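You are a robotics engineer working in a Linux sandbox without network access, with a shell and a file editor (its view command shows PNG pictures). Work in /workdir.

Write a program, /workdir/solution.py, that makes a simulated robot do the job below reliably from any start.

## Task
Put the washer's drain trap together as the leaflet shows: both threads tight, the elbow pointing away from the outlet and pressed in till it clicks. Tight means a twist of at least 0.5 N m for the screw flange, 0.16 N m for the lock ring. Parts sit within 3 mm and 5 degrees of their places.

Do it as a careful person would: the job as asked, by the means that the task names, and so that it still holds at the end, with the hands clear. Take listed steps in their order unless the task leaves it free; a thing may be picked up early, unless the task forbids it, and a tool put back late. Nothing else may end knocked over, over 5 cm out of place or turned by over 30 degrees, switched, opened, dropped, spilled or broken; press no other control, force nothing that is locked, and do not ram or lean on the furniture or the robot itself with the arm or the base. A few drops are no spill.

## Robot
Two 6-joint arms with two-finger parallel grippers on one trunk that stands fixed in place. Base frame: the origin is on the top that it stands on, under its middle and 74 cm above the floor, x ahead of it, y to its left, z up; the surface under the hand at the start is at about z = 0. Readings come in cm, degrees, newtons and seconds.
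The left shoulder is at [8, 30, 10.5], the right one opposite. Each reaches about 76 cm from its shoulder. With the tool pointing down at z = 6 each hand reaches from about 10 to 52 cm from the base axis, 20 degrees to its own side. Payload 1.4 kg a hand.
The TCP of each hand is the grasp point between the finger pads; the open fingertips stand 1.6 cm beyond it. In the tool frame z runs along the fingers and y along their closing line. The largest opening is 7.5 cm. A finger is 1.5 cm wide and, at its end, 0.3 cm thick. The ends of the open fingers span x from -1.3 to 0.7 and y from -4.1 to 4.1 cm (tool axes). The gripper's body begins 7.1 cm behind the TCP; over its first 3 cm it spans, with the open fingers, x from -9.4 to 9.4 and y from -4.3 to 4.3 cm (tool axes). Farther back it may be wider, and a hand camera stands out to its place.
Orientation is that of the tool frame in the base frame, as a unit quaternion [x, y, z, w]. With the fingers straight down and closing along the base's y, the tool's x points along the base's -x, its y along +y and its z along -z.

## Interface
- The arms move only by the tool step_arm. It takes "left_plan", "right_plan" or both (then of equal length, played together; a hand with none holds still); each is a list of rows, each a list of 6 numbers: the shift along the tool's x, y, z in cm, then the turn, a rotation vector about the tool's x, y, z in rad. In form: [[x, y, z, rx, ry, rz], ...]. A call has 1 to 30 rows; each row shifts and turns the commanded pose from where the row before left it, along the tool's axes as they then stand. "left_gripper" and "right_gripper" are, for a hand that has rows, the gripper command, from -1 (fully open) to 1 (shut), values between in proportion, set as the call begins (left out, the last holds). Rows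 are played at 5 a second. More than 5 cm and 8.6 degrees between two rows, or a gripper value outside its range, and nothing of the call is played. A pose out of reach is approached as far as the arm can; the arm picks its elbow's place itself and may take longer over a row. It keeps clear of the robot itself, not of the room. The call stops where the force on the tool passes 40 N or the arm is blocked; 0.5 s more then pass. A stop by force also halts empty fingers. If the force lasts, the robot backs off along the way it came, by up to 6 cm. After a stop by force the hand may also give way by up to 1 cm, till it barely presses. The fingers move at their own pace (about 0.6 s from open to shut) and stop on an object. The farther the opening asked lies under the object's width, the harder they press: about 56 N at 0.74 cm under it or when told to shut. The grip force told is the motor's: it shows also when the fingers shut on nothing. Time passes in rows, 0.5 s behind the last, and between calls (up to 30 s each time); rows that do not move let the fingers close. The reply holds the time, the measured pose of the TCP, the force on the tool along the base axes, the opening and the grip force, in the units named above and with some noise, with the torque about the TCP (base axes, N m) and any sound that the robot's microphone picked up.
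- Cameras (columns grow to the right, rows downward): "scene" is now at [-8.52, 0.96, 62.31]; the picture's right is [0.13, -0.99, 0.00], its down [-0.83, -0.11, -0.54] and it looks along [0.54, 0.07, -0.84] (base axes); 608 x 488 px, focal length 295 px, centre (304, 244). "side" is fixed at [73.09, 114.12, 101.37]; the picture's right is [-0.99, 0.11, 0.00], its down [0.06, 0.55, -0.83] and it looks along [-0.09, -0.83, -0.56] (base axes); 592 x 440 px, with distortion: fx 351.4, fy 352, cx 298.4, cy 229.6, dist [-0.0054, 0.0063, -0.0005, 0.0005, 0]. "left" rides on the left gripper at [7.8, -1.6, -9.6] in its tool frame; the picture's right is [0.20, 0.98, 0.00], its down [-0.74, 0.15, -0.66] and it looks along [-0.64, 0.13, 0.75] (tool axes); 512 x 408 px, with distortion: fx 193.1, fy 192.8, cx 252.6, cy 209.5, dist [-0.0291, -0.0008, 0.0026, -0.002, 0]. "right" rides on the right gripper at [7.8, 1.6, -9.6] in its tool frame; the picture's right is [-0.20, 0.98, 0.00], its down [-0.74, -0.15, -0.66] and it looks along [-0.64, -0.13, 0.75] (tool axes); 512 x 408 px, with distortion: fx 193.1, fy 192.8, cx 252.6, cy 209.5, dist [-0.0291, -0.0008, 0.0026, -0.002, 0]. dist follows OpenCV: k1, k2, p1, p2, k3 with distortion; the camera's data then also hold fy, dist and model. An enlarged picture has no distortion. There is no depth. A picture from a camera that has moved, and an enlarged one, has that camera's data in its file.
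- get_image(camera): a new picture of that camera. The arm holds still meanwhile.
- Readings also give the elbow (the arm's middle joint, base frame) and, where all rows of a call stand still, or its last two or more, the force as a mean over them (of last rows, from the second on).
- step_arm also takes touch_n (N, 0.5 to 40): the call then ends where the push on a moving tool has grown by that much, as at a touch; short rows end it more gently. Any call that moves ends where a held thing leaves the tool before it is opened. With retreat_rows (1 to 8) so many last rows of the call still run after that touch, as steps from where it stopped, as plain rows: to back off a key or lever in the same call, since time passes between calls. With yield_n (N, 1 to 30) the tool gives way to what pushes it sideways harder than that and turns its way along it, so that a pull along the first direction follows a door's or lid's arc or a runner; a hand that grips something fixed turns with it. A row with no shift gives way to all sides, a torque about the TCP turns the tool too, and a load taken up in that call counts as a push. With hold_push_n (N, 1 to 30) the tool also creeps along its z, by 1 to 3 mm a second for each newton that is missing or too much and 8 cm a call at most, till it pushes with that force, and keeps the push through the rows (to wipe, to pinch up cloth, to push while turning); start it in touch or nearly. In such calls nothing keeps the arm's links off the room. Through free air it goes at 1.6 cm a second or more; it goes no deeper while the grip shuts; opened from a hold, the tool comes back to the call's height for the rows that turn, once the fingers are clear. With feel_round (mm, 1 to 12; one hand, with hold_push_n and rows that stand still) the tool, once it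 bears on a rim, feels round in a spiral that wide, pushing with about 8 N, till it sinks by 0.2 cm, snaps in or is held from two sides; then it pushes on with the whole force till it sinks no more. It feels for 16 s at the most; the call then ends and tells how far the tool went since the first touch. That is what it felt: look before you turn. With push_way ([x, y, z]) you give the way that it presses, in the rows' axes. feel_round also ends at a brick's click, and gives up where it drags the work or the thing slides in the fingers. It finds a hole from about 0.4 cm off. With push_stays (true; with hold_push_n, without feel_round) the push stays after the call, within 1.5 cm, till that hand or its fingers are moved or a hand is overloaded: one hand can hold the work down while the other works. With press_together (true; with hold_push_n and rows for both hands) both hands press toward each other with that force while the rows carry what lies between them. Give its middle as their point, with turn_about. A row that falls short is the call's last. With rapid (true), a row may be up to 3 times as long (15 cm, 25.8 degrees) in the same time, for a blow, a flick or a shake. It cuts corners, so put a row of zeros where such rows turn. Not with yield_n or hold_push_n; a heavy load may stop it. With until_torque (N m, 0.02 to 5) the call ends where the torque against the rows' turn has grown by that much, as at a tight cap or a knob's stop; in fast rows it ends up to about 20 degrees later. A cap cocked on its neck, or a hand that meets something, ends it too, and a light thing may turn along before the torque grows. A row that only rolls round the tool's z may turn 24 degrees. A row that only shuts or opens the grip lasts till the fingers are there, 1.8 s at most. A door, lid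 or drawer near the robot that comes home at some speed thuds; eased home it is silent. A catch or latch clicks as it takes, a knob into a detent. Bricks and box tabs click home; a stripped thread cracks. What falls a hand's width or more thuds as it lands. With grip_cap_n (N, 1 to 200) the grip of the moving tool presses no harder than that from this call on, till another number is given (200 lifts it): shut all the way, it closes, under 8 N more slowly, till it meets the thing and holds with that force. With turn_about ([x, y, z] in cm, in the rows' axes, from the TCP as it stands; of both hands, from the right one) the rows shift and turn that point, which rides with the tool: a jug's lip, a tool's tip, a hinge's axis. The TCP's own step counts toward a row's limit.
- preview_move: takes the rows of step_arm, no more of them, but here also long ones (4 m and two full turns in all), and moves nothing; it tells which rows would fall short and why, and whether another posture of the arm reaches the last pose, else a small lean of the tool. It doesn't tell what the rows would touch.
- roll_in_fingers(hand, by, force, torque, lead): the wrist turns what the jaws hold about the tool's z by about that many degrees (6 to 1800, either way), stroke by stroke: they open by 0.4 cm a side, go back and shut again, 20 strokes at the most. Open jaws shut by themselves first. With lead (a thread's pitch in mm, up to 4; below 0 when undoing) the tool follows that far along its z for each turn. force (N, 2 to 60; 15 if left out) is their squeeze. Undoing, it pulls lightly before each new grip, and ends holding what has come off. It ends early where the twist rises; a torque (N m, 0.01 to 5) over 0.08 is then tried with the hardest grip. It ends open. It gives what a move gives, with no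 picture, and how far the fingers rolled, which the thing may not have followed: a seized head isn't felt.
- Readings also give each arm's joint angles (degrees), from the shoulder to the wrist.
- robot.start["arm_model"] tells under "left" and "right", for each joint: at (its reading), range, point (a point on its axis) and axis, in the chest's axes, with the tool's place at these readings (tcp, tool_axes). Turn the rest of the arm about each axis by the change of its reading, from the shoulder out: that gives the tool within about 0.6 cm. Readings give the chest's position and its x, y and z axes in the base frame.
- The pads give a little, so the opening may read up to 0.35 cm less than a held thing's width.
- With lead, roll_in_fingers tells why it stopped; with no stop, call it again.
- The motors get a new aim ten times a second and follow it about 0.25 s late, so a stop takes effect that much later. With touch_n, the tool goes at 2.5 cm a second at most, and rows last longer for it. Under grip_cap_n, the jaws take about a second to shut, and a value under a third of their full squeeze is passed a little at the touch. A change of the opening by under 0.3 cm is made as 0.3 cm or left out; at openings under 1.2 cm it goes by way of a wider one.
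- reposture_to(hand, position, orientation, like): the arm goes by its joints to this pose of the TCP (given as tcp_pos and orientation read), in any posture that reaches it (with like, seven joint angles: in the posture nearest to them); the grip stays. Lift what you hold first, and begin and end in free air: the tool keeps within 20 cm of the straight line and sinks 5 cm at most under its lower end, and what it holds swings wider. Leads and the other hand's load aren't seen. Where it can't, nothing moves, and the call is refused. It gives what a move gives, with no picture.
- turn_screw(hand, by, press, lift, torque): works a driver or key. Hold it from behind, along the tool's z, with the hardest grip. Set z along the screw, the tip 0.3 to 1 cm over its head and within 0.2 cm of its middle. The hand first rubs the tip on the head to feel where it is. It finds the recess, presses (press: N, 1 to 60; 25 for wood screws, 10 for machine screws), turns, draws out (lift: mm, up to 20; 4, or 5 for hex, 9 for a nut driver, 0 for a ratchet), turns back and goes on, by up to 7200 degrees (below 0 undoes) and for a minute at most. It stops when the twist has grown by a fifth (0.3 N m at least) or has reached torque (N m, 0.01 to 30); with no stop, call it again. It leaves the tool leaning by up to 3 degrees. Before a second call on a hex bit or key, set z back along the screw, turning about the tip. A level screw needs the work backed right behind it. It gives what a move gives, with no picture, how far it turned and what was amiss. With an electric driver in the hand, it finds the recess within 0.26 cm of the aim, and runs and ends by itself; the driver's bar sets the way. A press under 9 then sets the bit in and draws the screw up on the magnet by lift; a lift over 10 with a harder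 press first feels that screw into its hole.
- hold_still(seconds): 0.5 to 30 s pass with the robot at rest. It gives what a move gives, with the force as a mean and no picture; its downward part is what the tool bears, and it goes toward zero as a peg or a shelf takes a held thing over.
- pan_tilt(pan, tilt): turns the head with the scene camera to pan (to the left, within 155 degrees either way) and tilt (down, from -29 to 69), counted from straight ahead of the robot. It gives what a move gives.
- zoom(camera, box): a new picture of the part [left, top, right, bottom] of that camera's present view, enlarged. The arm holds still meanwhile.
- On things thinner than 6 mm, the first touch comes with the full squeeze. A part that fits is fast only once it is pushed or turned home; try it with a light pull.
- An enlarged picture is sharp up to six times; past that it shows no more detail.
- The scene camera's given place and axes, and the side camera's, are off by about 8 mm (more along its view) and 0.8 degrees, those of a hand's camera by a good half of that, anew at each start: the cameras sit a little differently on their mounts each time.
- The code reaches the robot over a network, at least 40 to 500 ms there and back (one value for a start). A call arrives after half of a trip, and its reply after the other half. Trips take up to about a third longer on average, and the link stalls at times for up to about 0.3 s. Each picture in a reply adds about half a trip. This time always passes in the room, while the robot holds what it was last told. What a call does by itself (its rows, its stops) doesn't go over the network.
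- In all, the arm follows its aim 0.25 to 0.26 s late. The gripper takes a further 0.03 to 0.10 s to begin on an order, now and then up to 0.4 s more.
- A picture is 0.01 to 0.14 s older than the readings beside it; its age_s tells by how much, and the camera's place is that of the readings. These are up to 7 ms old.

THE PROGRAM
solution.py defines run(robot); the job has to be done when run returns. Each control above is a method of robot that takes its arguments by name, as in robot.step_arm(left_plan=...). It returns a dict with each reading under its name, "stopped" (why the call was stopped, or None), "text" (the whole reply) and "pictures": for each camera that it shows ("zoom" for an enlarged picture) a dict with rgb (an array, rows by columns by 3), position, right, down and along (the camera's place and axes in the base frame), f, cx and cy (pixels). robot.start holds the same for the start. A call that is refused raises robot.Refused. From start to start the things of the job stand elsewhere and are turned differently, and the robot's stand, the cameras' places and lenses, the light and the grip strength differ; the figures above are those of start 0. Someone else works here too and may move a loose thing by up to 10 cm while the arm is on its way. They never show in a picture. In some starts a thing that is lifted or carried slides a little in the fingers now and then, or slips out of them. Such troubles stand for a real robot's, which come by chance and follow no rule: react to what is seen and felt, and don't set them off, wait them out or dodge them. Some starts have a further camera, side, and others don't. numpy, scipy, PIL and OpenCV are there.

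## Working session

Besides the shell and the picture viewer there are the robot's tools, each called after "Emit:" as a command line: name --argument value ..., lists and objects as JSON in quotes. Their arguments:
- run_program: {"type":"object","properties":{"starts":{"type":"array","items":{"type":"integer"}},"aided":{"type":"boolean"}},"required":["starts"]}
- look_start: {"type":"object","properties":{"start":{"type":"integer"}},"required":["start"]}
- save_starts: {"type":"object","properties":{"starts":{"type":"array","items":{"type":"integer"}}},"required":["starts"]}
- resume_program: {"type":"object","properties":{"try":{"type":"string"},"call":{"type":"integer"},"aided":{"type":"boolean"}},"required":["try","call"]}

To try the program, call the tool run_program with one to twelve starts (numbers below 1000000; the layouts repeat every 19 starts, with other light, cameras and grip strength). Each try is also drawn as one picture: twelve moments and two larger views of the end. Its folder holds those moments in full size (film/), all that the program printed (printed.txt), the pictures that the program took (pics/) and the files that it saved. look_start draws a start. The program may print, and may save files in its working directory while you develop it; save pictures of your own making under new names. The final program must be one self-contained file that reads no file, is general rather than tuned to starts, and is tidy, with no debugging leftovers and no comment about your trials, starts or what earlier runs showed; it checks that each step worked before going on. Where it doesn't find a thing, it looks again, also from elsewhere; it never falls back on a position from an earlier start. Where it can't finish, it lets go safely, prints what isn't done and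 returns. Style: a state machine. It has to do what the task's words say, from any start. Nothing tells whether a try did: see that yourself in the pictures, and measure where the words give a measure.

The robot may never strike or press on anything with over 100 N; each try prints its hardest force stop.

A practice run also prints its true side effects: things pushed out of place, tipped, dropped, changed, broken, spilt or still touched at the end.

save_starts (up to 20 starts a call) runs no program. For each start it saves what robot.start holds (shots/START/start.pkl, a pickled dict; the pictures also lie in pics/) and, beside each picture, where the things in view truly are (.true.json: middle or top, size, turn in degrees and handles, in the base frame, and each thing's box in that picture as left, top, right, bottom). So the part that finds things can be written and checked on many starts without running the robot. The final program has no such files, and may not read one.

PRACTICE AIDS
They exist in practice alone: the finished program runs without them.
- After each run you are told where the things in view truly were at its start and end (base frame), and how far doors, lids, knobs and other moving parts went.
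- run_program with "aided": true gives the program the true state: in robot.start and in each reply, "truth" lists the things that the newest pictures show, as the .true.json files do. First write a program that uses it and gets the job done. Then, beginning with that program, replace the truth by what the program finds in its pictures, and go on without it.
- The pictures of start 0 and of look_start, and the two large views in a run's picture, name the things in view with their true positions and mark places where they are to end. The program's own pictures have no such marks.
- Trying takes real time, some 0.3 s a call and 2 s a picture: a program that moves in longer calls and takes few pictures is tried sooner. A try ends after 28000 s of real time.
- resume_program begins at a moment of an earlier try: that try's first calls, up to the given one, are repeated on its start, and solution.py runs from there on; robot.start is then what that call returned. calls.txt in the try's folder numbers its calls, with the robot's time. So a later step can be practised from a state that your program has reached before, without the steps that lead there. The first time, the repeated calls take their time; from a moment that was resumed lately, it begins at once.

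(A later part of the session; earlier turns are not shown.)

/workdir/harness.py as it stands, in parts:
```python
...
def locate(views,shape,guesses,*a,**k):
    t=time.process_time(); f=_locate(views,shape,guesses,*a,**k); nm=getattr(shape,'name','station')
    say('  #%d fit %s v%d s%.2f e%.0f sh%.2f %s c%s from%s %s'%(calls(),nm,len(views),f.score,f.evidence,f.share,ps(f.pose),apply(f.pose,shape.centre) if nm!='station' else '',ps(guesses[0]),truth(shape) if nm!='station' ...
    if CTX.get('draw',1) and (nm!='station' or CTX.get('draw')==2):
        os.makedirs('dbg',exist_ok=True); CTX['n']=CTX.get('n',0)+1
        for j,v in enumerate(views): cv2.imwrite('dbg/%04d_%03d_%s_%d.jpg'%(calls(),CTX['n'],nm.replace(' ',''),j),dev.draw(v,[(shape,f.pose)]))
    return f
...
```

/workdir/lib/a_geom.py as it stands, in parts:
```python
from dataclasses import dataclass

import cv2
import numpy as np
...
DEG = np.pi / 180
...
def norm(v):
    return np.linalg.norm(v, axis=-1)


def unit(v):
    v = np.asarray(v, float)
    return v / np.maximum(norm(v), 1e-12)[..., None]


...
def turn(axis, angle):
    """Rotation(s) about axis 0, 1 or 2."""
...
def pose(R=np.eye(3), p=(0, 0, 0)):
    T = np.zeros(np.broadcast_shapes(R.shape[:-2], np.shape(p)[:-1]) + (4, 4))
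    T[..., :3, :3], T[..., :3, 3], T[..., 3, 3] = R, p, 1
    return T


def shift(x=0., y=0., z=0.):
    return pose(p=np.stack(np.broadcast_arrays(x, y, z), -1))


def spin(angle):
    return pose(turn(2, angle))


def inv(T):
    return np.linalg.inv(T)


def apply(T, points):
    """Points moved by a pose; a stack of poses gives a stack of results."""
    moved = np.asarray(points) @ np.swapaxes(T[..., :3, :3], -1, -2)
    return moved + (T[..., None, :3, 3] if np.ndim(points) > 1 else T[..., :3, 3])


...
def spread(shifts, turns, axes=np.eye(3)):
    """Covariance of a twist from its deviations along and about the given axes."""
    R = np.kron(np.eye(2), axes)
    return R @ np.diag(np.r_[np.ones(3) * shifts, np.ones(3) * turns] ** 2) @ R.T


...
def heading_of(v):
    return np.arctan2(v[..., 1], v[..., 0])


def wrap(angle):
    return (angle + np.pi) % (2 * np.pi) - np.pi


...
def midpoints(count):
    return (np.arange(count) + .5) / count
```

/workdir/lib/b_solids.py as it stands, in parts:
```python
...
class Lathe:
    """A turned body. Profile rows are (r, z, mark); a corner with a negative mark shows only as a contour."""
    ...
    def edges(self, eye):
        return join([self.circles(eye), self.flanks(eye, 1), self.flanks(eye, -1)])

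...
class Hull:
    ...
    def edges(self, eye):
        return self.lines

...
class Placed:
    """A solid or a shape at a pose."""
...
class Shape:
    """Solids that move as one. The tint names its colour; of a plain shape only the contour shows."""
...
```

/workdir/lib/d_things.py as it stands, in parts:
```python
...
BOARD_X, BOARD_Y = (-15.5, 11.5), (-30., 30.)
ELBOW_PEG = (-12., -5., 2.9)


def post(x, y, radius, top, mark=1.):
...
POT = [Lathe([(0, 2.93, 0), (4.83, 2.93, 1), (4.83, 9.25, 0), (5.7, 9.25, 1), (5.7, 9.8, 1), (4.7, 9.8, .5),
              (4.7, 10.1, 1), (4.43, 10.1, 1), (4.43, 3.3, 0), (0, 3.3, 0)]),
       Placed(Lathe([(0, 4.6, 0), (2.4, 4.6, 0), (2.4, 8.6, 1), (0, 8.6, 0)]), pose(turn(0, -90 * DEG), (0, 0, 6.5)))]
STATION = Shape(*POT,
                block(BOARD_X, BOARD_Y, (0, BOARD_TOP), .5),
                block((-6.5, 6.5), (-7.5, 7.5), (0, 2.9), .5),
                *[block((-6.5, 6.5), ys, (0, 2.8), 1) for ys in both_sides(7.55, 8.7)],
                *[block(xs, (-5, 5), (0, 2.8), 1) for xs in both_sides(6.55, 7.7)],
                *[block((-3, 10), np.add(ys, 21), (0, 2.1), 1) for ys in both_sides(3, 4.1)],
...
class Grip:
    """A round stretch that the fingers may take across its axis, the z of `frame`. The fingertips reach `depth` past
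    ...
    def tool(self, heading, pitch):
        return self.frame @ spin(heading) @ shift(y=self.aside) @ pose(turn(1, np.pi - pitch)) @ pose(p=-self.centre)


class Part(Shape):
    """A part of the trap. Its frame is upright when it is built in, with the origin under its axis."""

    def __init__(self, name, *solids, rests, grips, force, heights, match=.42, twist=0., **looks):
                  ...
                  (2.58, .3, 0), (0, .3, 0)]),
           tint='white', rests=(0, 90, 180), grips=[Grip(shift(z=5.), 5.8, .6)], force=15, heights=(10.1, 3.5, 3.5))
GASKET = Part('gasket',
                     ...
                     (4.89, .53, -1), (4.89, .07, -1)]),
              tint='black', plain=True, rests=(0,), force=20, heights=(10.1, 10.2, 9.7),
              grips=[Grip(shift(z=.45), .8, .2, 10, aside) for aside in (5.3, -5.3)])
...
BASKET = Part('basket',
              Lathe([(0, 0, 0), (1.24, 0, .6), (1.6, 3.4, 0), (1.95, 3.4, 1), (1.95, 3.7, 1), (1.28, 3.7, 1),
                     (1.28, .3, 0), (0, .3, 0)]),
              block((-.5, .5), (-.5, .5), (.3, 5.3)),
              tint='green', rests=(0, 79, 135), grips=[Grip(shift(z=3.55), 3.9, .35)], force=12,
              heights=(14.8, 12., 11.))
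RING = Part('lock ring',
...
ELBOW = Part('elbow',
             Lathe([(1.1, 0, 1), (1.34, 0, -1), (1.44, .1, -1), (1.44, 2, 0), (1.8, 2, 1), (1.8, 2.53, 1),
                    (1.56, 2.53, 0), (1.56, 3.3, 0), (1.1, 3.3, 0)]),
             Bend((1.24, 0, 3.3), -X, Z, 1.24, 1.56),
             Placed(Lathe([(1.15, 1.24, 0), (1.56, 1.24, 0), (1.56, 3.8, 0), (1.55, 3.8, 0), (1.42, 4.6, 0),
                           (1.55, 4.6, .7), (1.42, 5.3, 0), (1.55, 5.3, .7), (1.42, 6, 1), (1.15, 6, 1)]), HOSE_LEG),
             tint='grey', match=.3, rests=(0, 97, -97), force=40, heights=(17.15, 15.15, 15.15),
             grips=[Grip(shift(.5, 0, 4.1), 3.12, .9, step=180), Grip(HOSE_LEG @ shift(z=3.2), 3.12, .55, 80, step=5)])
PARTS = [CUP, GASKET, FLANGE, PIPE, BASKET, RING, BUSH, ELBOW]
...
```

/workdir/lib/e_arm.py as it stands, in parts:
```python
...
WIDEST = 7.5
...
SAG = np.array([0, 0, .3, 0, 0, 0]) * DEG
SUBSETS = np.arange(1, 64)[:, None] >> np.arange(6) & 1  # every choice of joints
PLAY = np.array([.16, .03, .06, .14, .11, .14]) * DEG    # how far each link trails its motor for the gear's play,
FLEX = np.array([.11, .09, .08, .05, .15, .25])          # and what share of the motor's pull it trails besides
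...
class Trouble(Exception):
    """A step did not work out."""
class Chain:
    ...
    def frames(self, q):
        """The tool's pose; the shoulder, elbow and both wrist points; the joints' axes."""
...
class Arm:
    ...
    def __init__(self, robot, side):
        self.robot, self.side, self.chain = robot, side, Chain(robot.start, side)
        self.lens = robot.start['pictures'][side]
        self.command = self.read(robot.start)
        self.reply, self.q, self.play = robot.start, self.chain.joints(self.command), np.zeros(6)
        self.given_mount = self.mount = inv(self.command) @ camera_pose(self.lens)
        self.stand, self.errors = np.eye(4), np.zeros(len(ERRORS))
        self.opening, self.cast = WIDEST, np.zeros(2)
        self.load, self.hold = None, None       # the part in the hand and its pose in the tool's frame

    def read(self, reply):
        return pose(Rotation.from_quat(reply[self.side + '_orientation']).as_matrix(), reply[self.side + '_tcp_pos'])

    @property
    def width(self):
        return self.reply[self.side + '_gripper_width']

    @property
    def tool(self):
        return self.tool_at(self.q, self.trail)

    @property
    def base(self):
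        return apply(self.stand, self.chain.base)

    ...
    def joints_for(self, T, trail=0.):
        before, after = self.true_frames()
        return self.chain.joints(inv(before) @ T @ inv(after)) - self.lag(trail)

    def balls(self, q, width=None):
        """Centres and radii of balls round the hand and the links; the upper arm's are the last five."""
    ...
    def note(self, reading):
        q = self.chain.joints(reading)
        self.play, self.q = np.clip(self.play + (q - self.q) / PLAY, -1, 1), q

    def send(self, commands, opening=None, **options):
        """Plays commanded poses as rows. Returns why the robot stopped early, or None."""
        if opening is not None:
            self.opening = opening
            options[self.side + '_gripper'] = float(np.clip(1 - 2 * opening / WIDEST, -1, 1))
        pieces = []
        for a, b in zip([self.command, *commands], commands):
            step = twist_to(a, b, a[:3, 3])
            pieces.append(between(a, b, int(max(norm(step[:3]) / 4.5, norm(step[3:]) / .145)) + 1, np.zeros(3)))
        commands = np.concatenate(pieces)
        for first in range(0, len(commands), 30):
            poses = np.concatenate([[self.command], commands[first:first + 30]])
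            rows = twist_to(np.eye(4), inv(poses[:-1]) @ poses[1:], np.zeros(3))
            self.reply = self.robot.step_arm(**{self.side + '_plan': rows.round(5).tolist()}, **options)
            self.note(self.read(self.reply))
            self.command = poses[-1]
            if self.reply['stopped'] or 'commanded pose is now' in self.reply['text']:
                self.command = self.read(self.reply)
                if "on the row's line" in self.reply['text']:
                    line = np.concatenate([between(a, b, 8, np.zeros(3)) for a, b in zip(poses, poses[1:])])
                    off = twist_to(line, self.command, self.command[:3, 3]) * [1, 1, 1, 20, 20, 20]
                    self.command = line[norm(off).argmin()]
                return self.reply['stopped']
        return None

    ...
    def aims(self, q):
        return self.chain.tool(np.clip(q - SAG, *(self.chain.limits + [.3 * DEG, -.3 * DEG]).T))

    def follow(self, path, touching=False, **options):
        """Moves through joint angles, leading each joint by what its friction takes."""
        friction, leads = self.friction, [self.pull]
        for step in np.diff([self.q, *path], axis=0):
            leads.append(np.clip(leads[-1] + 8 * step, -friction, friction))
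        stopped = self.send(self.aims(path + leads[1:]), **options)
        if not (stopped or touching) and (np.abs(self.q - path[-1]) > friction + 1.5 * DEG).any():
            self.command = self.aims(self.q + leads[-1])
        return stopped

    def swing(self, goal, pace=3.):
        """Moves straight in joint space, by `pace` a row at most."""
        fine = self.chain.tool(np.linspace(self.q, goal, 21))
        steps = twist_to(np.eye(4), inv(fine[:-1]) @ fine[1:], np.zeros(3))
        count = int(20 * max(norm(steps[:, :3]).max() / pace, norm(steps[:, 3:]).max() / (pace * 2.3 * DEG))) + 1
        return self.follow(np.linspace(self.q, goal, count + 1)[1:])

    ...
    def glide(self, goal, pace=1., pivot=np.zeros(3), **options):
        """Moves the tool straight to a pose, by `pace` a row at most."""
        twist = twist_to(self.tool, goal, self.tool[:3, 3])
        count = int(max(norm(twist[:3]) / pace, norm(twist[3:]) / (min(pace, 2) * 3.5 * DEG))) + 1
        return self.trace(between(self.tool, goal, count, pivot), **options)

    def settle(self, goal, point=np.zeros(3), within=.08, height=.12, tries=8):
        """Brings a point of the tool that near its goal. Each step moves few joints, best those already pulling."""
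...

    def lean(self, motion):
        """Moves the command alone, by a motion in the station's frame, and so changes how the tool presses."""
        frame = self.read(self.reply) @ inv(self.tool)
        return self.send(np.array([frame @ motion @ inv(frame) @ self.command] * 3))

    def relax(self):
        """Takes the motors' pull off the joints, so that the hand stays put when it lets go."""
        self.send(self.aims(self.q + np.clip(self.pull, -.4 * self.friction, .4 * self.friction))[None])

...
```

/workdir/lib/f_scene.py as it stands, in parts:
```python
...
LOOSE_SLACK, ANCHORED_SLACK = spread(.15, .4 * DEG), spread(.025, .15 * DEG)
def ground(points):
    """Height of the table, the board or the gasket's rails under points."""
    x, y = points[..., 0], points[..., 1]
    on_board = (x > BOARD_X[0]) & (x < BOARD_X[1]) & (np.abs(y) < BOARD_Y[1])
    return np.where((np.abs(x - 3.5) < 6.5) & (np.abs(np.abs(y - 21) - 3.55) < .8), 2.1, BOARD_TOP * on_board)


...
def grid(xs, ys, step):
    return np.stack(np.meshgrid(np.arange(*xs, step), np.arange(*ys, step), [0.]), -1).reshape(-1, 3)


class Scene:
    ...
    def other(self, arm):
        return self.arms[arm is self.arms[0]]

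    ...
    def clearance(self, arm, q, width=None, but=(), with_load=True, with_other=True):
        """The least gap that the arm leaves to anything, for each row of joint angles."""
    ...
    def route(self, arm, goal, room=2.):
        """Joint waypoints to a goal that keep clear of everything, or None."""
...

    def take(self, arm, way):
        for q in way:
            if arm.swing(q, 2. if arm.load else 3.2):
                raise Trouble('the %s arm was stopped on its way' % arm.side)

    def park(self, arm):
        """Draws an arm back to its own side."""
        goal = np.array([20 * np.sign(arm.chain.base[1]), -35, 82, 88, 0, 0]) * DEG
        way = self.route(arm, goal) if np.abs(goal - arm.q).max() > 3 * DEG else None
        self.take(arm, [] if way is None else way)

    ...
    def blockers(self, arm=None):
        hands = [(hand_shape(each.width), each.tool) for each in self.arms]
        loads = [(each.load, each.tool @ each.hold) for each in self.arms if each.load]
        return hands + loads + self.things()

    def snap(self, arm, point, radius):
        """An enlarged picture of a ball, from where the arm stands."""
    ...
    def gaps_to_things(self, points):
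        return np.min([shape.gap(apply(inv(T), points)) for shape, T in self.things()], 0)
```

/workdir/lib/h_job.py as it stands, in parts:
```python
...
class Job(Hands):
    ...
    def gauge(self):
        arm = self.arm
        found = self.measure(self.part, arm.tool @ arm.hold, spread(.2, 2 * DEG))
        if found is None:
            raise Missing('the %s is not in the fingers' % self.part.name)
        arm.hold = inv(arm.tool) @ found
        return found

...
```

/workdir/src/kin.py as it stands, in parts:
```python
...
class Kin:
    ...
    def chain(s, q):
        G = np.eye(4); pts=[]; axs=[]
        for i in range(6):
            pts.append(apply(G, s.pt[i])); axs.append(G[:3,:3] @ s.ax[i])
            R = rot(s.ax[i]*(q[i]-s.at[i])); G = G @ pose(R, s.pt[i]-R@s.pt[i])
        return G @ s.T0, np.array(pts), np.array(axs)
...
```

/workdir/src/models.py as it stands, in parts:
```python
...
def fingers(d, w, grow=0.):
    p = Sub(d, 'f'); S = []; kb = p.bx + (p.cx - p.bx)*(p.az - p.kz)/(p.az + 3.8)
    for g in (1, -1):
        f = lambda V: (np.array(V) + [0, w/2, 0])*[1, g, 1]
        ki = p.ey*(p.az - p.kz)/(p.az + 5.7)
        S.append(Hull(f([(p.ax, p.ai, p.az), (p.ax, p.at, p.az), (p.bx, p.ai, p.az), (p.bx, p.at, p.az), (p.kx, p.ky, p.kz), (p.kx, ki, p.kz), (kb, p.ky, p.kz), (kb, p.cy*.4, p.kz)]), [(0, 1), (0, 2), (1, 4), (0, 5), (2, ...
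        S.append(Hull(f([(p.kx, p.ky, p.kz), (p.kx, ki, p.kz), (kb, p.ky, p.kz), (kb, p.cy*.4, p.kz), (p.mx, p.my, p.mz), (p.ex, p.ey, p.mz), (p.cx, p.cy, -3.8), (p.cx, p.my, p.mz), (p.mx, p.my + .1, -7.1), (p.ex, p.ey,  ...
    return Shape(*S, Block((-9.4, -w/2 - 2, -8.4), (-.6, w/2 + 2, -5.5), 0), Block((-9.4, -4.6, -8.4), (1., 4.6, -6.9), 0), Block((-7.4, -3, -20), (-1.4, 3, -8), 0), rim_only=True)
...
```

```bash
cd /workdir; cp -r lib tmp/lib_ctx4; python3 - <<'E'
import re
def sub(path,a,b,n=1):
    s=open(path).read(); assert s.count(a)>=1,(path,a); open(path,'w').write(s.replace(a,b) if n==0 else s.replace(a,b,n))
d='lib/d_things.py'
sub(d,"""(4.7, 10.1, 1), (4.43, 10.1, 1), (4.43, 3.3, 0), (0, 3.3, 0)]),""","""(4.7, 10.1, 1), (4.43, 10.1, 1), (4.43, 4.6, 0), (3.75, 4.6, 0), (2.97, 3.95, 0), (2.97, 3.5, 0),
              (0, 3.5, 0)]),""")
sub(d,"heights=(10.1, 3.5, 3.5))","heights=(10.1, 3.8, 3.5))")
sub(d,"heights=(10.1, 10.2, 9.7)","heights=(10.1, 10.05, 9.7)")
sub(d,"""              Lathe([(0, 0, 0), (1.24, 0, .6), (1.6, 3.4, 0), (1.95, 3.4, 1), (1.95, 3.7, 1), (1.28, 3.7, 1),
                     (1.28, .3, 0), (0, .3, 0)]),""","""              Lathe([(0, 0, 0), (1.31, 0, -.4), (1.48, .39, -.4), (1.5, 3.1, 0), (1.91, 3.1, 1), (1.91, 3.46, 1),
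                     (1.28, 3.46, 1), (1.28, .3, 0), (0, .3, 0)]),""")
sub(d,"""grips=[Grip(shift(z=3.55), 3.9, .35)], force=12,
              heights=(14.8, 12., 11.))""","""grips=[Grip(shift(z=3.3), 3.85, .35)], force=25,
              heights=(14.6, 12.1, 11.05))""")
sub(d,"heights=(17.15, 15.15, 15.15)","heights=(17.15, 15.6, 15.15)")
sub(d,"ELBOW_PEG = (-12., -5., 2.9)\n","ELBOW_PEG = (-12., -5., 2.9)\nAWAY = -90 * DEG    # the heading that leads away from the outlet\n")
e='lib/e_arm.py'
sub(e,"SUBSETS =","STIFFNESS = np.array([80., 80, 80, 10, 10, 10])          # N m for each rad that a command leads its joint\nSUBSETS =")
sub(e,"""        self.load, self.hold = None, None       # the part in the hand and its pose in the tool's frame
""","""        self.load, self.hold = None, None       # the part in the hand and its pose in the tool's frame
        self.bias = np.zeros(6)                 # what the joints have fallen short by when coming down on a pose
        self.unsure = False                     # the robot has changed its command by itself
        self.clicked = False
""")
s=open(e).read()
a=s.index("            self.command = poses[-1]\n"); b=s.index("    @property\n    def friction")
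s=s[:a]+'''            self.command, text = poses[-1], self.reply['text']
            self.clicked |= 'click' in text
            if self.reply['stopped'] or 'commanded pose is now' in text:
                self.command, self.unsure = self.read(self.reply), True
                return self.reply['stopped']
            self.unsure |= 'out of reach' in text
        return None

    def resync(self):
        """Has the robot aim at the pose it stands in, so that its command is known again."""
        self.command, self.unsure = self.read(self.reply), False
        position, orientation, like = [self.reply[self.side + name] for name in ('_tcp_pos', '_orientation', '_joint angles')]
        with suppress(self.robot.Refused):
            self.reply = self.robot.reposture_to(hand=self.side, position=position, orientation=orientation, like=like)
            self.note(self.read(self.reply))

'''+s[b:]
a=s.index("        if not (stopped or touching) and"); b=s.index("    def swing")
s=s[:a]+'''        self.unsure |= not touching and (np.abs(self.q - path[-1]) > friction + 2 * DEG).any()
        return stopped

'''+s[b:]
a=s.index("    def lean(")
s=s[:a]+'''    def dip(self, goal):
        """Comes down on a pose with each joint from the same side every time, and learns what that misses by."""
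        q = self.joints_for(goal)
        side = self.joints_for(shift(z=1.2) @ goal) - q
        if self.chain.margin(np.array([q, q + side])).min() < 0:
            raise Trouble('the %s arm cannot reach' % self.side)
        side = np.where(side < -.15 * DEG, -1, 1) * np.maximum(np.abs(side), .8 * DEG)
        aim = self.joints_for(goal, -np.sign(side) * (PLAY + FLEX * self.friction)) + self.bias
        stopped = self.follow(aim + np.array([1, 1, .66, .33, 0])[:, None] * side)
        self.bias = np.clip(self.bias + .7 * (self.joints_for(goal, self.trail) - self.q), -2 * DEG, 2 * DEG)
        return stopped

    def leads(self, q, point, force):
        """How far the commands have to lead the joints for a point of the tool to press straight down."""
        tool, points, axes = self.chain.frames(q)
        levers = apply(tool, point)[..., None, :] - points[..., [0, 0, 1, 2, 3, 3], :]
        return -np.cross(axes, levers)[..., 2] / 100 * force / STIFFNESS

    def bear(self, point, force):
        """Presses straight down with a point of the tool, and leaves the hand where it is."""
        lead = self.leads(self.q, point, force)
        return self.send(np.array([self.aims(self.q + lead + np.clip(lead, -self.friction, self.friction))] * 3))

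'''+s[a:]
open(e,'w').write(s)
sub('lib/a_geom.py',"from dataclasses import dataclass\n","from contextlib import suppress\nfrom dataclasses import dataclass\n")
f='lib/f_scene.py'
sub(f,"""    def take(self, arm, way):
        for q in way:
""","""    def take(self, arm, way):
        for q in way:
            if arm.unsure:
                arm.resync()
""")
E
cat > lib/g_hands.py <<'E'
from f_scene import *


# ---------------------------------------------------------------------------------------------------------- handling

YAWS = np.arange(-180, 180, 10) * DEG
SPARE = 1.6         # by how much the open fingers clear a part
PRESS = 30.         # N that the elbow's catch may ask for


class Missing(Trouble):
    """A part is not where it was believed to be."""


@dataclass
class Grasp:
    arm: Arm
    grip: Grip
    tool: np.ndarray        # in the part's frame

    def over(self, T, height):
        """The tool's pose for a part at T, drawn back as nearly upward as the fingers' plane allows."""
        tool = T @ self.tool
        return pose(p=np.multiply.outer(height, unit(Z - tool[:3, 1] * tool[2, 1]))) @ tool

    def can_press(self, q):
        leads = self.arm.leads(q, self.grip.centre, PRESS)
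        return self.grip is ELBOW.grips[0] and self.arm.chain.margin(q + leads) > 1 * DEG


def cramp(arm, tools):
    """A cost for tool poses that grows toward the joints' ends; infinite beyond them."""
    q = arm.joints_for(tools)
    margin = arm.chain.margin(q)
    return np.where(margin > 3 * DEG, np.maximum(15 * DEG - margin, 0) / (6 * DEG) + .3 * np.abs(q[..., 5]), np.inf)


def yaw_costs(part, yaws):
    return np.abs(wrap(yaws - AWAY)) * (part is ELBOW)


def off_course(T):
    """The turn that would point the elbow away from the outlet."""
    return wrap(AWAY - heading_of(T[:3, 0]))


def keep_heading(part, T, like):
    """The pose of a round part, turned about its axis to be nearest to another pose."""
    if part is ELBOW:
        return T
    R = T[:3, :3].T @ like[:3, :3]
    return T @ spin(np.arctan2(R[1, 0] - R[0, 1], R[0, 0] + R[1, 1]))


class Hands(Scene):
    """Plans grasps, takes parts up and measures them."""

    # -- planning

    def yaw_for(self, arm, part, hold, width):
        """The best heading for building in a part that is held like that, or None."""
        heights = np.array([[part.release], [part.entry + 2]])
        tools = shift(z=heights) @ spin(YAWS) @ inv(hold)
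        costs = cramp(arm, tools).max(0) + yaw_costs(part, YAWS)
        for k in np.argsort(costs)[:min(12, np.isfinite(costs).sum())]:
            q = arm.joints_for(tools[:, k])
            if self.clearance(arm, q[1:], width + .6, [part], False, False)[0] > 1:
                return YAWS[k]
        return None

    def grasps(self, part, T):
        """Ways to take a part at a pose so that it can be built in, best first."""
        options = []
        for arm in self.arms:
            for grip in part.grips:
                tools = T @ grip.tools
                costs = grip.costs + np.maximum(cramp(arm, tools), cramp(arm, shift(z=4.) @ tools))
                costs += max(norm(T[:3, 3] - arm.base) - 35, 0) / 20
                costs += 4 * np.abs(tools[:, 2, 1]) + np.where(tools[:, 2, 2] < -.35, 1 + tools[:, 2, 2], np.inf)
                usable = np.flatnonzero(np.isfinite(costs))
                if not len(usable):
                    continue
                places = shift(z=part.entry + 2) @ spin(YAWS[::2, None]) @ grip.tools[usable]
                costs = costs[usable] + (cramp(arm, places) + yaw_costs(part, YAWS[::2, None])).min(0)
                options += [(cost, Grasp(arm, grip, grip.tools[k])) for cost, k in zip(costs, usable) if cost < np.inf]
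        options.sort(key=lambda option: option[0])
        best = []
        for cost, grasp in options[:500]:
            if len(best) >= 4 and cost > best[3][0]:
                break
            room = self.room_for(grasp, part, T)
            if room > .1 and self.yaw_for(grasp.arm, part, inv(grasp.tool), grasp.grip.width) is not None:
                best = sorted(best + [(cost + 1.5 * max(1.2 - room, 0), grasp)], key=lambda option: option[0])
        return [grasp for _, grasp in best]

    def room_for(self, grasp, part, T):
        """The gap that a hand leaves to other things while it comes down on a part."""
        q = grasp.arm.joints_for(grasp.over(T, np.array([0, 1.5, 4])))
        if grasp.arm.chain.margin(q).min() < 1 * DEG:
            return -1.
        width = min(grasp.grip.width + SPARE, WIDEST)
        centres, radii = grasp.arm.balls(q, width)
        if (part.gap(apply(inv(T), centres.reshape(-1, 3))).reshape(len(q), -1) - radii).min() < .05:
            return -1.
        return self.clearance(grasp.arm, q, width, [part], False, False).min()

    def sweep(self, arm, part, height):
        """The pitch that allows the widest stroke round a threaded part on the trap, and that stroke's headings."""
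        headings, best = heading_of(-arm.base) + np.arange(90, -91, -3) * DEG, (0., [])
        for pitch in np.array([22, 27, 17, 32, 38, 45]) * DEG:
            q = arm.joints_for(shift(z=height) @ part.grips[0].tool(headings, pitch))
            free = arm.chain.margin(q) > 5 * DEG
            if len(best[1]) > 30 and pitch > 35 * DEG or not free.any():
                continue
            free[free] = self.clearance(arm, q[free], WIDEST, [part]) > .4
            for run in np.split(np.arange(len(free)), np.flatnonzero(~free)):
                if free[run].sum() > len(best[1]) + 3:
                    best = pitch, headings[run[free[run]]]
        if not len(best[1]):
            raise Trouble('the %s arm cannot turn the %s' % (arm.side, part.name))
        return best

    def stroke(self, T):
        """A grasp of the elbow on the trap, and the angles through which it can turn it toward its heading."""
        grip, need, options = ELBOW.grips[0], off_course(T), []
        for arm, total in product(self.arms, (need, need - np.copysign(2 * np.pi, need))):
            angles = np.linspace(0, total, int(abs(total) / (3 * DEG)) + 2)
            tools = spin(angles[:, None]) @ T @ grip.tools
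            costs = np.maximum.accumulate(np.maximum(cramp(arm, tools), cramp(arm, shift(z=2.) @ tools)))
            for k, count in enumerate(np.isfinite(costs).sum(0)):
                if count > 1:
                    grasp, end = Grasp(arm, grip, grip.tools[k]), arm.joints_for(tools[count - 1, k])
                    last = count == len(angles) and grasp.can_press(end)
                    effort = np.abs(arm.leads(end, grip.centre, PRESS)).max() / (8 * DEG) if last else 10
                    cost = 10 * abs(total - angles[count - 1]) + abs(total) + effort + .3 * costs[count - 1, k]
                    options.append((cost + .1 * grip.costs[k], grasp, angles[:count]))
        for _, grasp, angles in sorted(options, key=lambda option: option[0]):
            path = grasp.arm.joints_for(spin(angles[::-3]) @ T @ grasp.tool)
            if min(self.room_for(grasp, ELBOW, T), *self.clearance(grasp.arm, path, 5., [ELBOW], False, False)) > .3:
                return grasp, angles
        raise Trouble('no way to turn the elbow')

    def berth(self, arm):
        """A free pose on the table for the part in the hand, as nearly upright as the arm can set it."""
        part, count, uniform = arm.load, 6000, self.random.uniform
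        places = grid((-26, BOARD_X[1] - 3), (-26, 27), 1.5)
        rims = places[:, None] + (part.radius + .5) * turn(2, midpoints(12) * 2 * np.pi)[:, :, 0]
        places = places[(np.ptp(ground(rims), axis=1) == 0) & (self.gaps_to_things(places + Z * 3) > part.radius + 1.5)]
        places, rests = self.random.choice(places, count), self.random.choice(part.rests, count)
        rolls = uniform(-np.pi, np.pi, count) * (part is not ELBOW)
        R = turn(2, uniform(-np.pi, np.pi, count)) @ turn(0, rests) @ turn(2, rolls)
        places[:, 2] = ground(places) - (R[:, 2] @ (part.skin - part.centre).T).min(1)
        poses = pose(R, places) @ pose(p=-part.centre)
        tools = poses @ inv(arm.hold)
        costs = np.maximum(cramp(arm, tools), cramp(arm, shift(z=4.) @ tools)) + 4 * np.abs(rests) + 2 * tools[:, 2, 2]
        costs += norm(places - apply(arm.tool @ arm.hold, part.centre)) / 15 + 4 * np.abs(tools[:, 2, 1])
        costs -= np.minimum(self.gaps_to_things(places) - part.radius, 5) / 2
        for batch in np.array_split(np.argsort(costs), count // 60):
            batch = batch[np.isfinite(costs[batch])]
            if len(batch):
                free = self.clearance(arm, arm.joints_for(tools[batch]), arm.width + 1, (), False, False) > .25
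                if free.any():
                    return poses[batch[free][0]]
        raise Trouble('no place to set the %s down' % part.name)

    # -- taking

    def see_part(self, views, part, guesses, doubt, reach, broods=1):
        found = locate(views, part, guesses, doubt, reach, .07, broods)
        seen = found.score > part.match - .07 and found.share > .15
        return keep_heading(part, found.pose, guesses[0]) if seen else None

    def refresh(self, arm, part):
        """Measures a loose part against the hand that is about to take it."""
        guess = self.poses[part]
        view = self.snap(arm, apply(guess, part.centre), part.radius + 1.5)
        view.slack = ANCHORED_SLACK
        T = self.see_part([view], part, [guess], spread([.3, .3, .15], 3 * DEG), 1.5)
        if T is None:
            raise Missing('the %s is not where it was' % part.name)
        self.poses[part] = T

    def approach(self, part, grasps):
        """Brings a hand over a part, for the first of the grasps that it can get to."""
        for grasp in grasps:
            arm = grasp.arm
            q = arm.joints_for(grasp.over(self.poses[part], np.array([9., 7, 5.5, 4])))
            usable = (arm.chain.margin(q) > 1 * DEG) & (self.clearance(arm, np.nan_to_num(q), with_other=False) > .8)
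            if usable.any():
                self.park(self.other(arm))
                way = self.route(arm, q[usable][0])
                if way is not None:
                    self.arm = arm
                    self.take(arm, way)
                    return grasp
        raise Trouble('no way to take the %s' % part.name)

    def seize(self, grasp, part):
        """Comes down on a part, shuts the fingers on it and checks their width."""
        arm = grasp.arm
        self.refresh(arm, part)
        arm.glide(grasp.over(self.poses[part], 3.), opening=min(grasp.grip.width + SPARE, WIDEST))
        self.refresh(arm, part)
        T = self.poses[part]
        if self.room_for(grasp, part, T) < 0:
            raise Trouble('no room for the fingers at the %s' % part.name)
        arm.glide(grasp.over(T, 1.6), .7)
        arm.settle(grasp.over(T, 1.6), grasp.grip.centre, .15)
        arm.glide(grasp.over(T, .45), .4)
        arm.settle(grasp.over(T, 0), grasp.grip.centre)
        if norm(arm.tool[:3, 3] - grasp.over(T, 0)[:3, 3]) > .4:
            raise Trouble('the fingers did not get round the %s' % part.name)
        arm.grip(0, part.force)
        if not grasp.grip.fits(arm.width):
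            raise Trouble('the fingers did not take the %s' % part.name)
        arm.load, arm.hold = part, inv(arm.tool) @ self.poses.pop(part)

    def release(self, arm, T, spare=.8):
        """Opens the fingers on a part that then lies at T."""
        arm.relax()
        arm.grip(min(arm.width + spare, WIDEST))
        self.poses[arm.load], arm.load = T, None

    def back_off(self, arm, distance=4.):
        """Draws the fingers off whatever is between them, within their own plane and as nearly upward as can be."""
        ways = turn(1, np.arange(-100, 101, 10) * DEG) @ -Z @ arm.tool[:3, :3].T
        q = arm.joints_for(pose(p=ways[:, None] * np.linspace(.25, 1, 4)[:, None] * distance) @ arm.tool)
        free = arm.chain.margin(q).min(1) > 0
        if not free.any():
            raise Trouble('the %s arm cannot draw back' % arm.side)
        gaps = self.clearance(arm, q[free].reshape(-1, 6)).reshape(-1, 4)
        merit = 2 * np.minimum(gaps.min(1), .2) + .3 * np.minimum(gaps[:, -1], 2) + 2 * ways[free, 2]
        arm.glide(pose(p=ways[free][merit.argmax()] * distance) @ arm.tool, .7)

    def feel(self, arm, widely=False):
        """Finds how the part sits in the fingers."""
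        part, guess = arm.load, arm.tool @ arm.hold
        view = self.snap(arm, apply(guess, part.centre), part.radius + 1 + widely)
        view.slack = ANCHORED_SLACK
        doubt = spread(.25, np.array([3, 8, 3]) * DEG, arm.tool[:3, :3]) * (1 + 5 * widely)
        T = self.see_part([view], part, [guess], doubt, 1. + widely, 2 + 3 * widely)
        if T is None:
            raise Missing('the %s is not in the fingers' % part.name)
        arm.hold = inv(arm.tool) @ T

    # -- measuring at the trap

    def anchored(self, arm, point, radius):
        """A view of the trap whose camera pose is set right by the trap's own edges."""
        low = np.array([0, 0, 7.])
        view = self.snap(arm, (point + low) / 2, max(7.5, norm(point - low) / 2 + radius))
        trap = Shape(STATION, *[Placed(part, self.poses[part]) for part in self.built])
        riding = [(shape, T) for shape, T in view.blockers if shape is not STATION and shape not in self.built]
        view.blockers, view.slack = riding, spread(.01, .05 * DEG)
        doubt = spread(.3, 1 * DEG)
        found = locate([view], trap, [np.eye(4)], doubt, 1., .08, 0, point)
        if found.score < .4:
            view.blockers, view.slack = self.blockers(), doubt
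            return view
        view.camera = inv(found.pose) @ view.camera
        view.slack = inv(found.information + inv(doubt)) + ANCHORED_SLACK
        view.blockers = self.blockers()
        k = self.arms.index(arm)
        view.blockers[k] = view.blockers[k][0], inv(found.pose) @ view.blockers[k][1]
        return view

    def measure(self, part, guesses, doubt, reach=.8, broods=1):
        """The pose of a part at the trap, from both hands' cameras; None if they don't show it there."""
        point = apply(guesses[0], part.centre)
        views = [self.anchored(arm, point, part.radius + reach - .8) for arm in self.arms if self.faces(arm, point)]
        return self.see_part(views, part, guesses, doubt, reach, broods) if views else None

    @staticmethod
    def faces(arm, point):
        local = apply(inv(arm.tool @ arm.mount), point)
        return 4 < local[2] < 40 and abs(local[0]) < local[2] and abs(local[1]) < .85 * local[2]

    def watch(self, arm, height, elevation=25 * DEG):
        """Has the other arm look at the trap from the side."""
        watcher, point = self.other(arm), np.array([0, 0, height])
        beside = heading_of((arm.tool @ arm.mount)[:3, 3]) + np.pi / 2 * np.sign(arm.chain.base[1])
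        return self.aim(watcher, point, 26, elevation, beside, radius=4, of=PARTS + [STATION], room=2.)
E
python3 - <<'E'
def sub(path,a,b):
    s=open(path).read(); assert s.count(a)==1,(path,a); open(path,'w').write(s.replace(a,b))
sub('/workdir/lib/a_geom.py',"from dataclasses import dataclass\n","from dataclasses import dataclass\nfrom itertools import product\n")
sub('/workdir/lib/d_things.py',"""@ pose(p=-self.centre)

""","""@ pose(p=-self.centre)

    def fits(self, opening):
        return abs(opening - self.width + .15) < .45

""")
E
```

```text
(no output)
```

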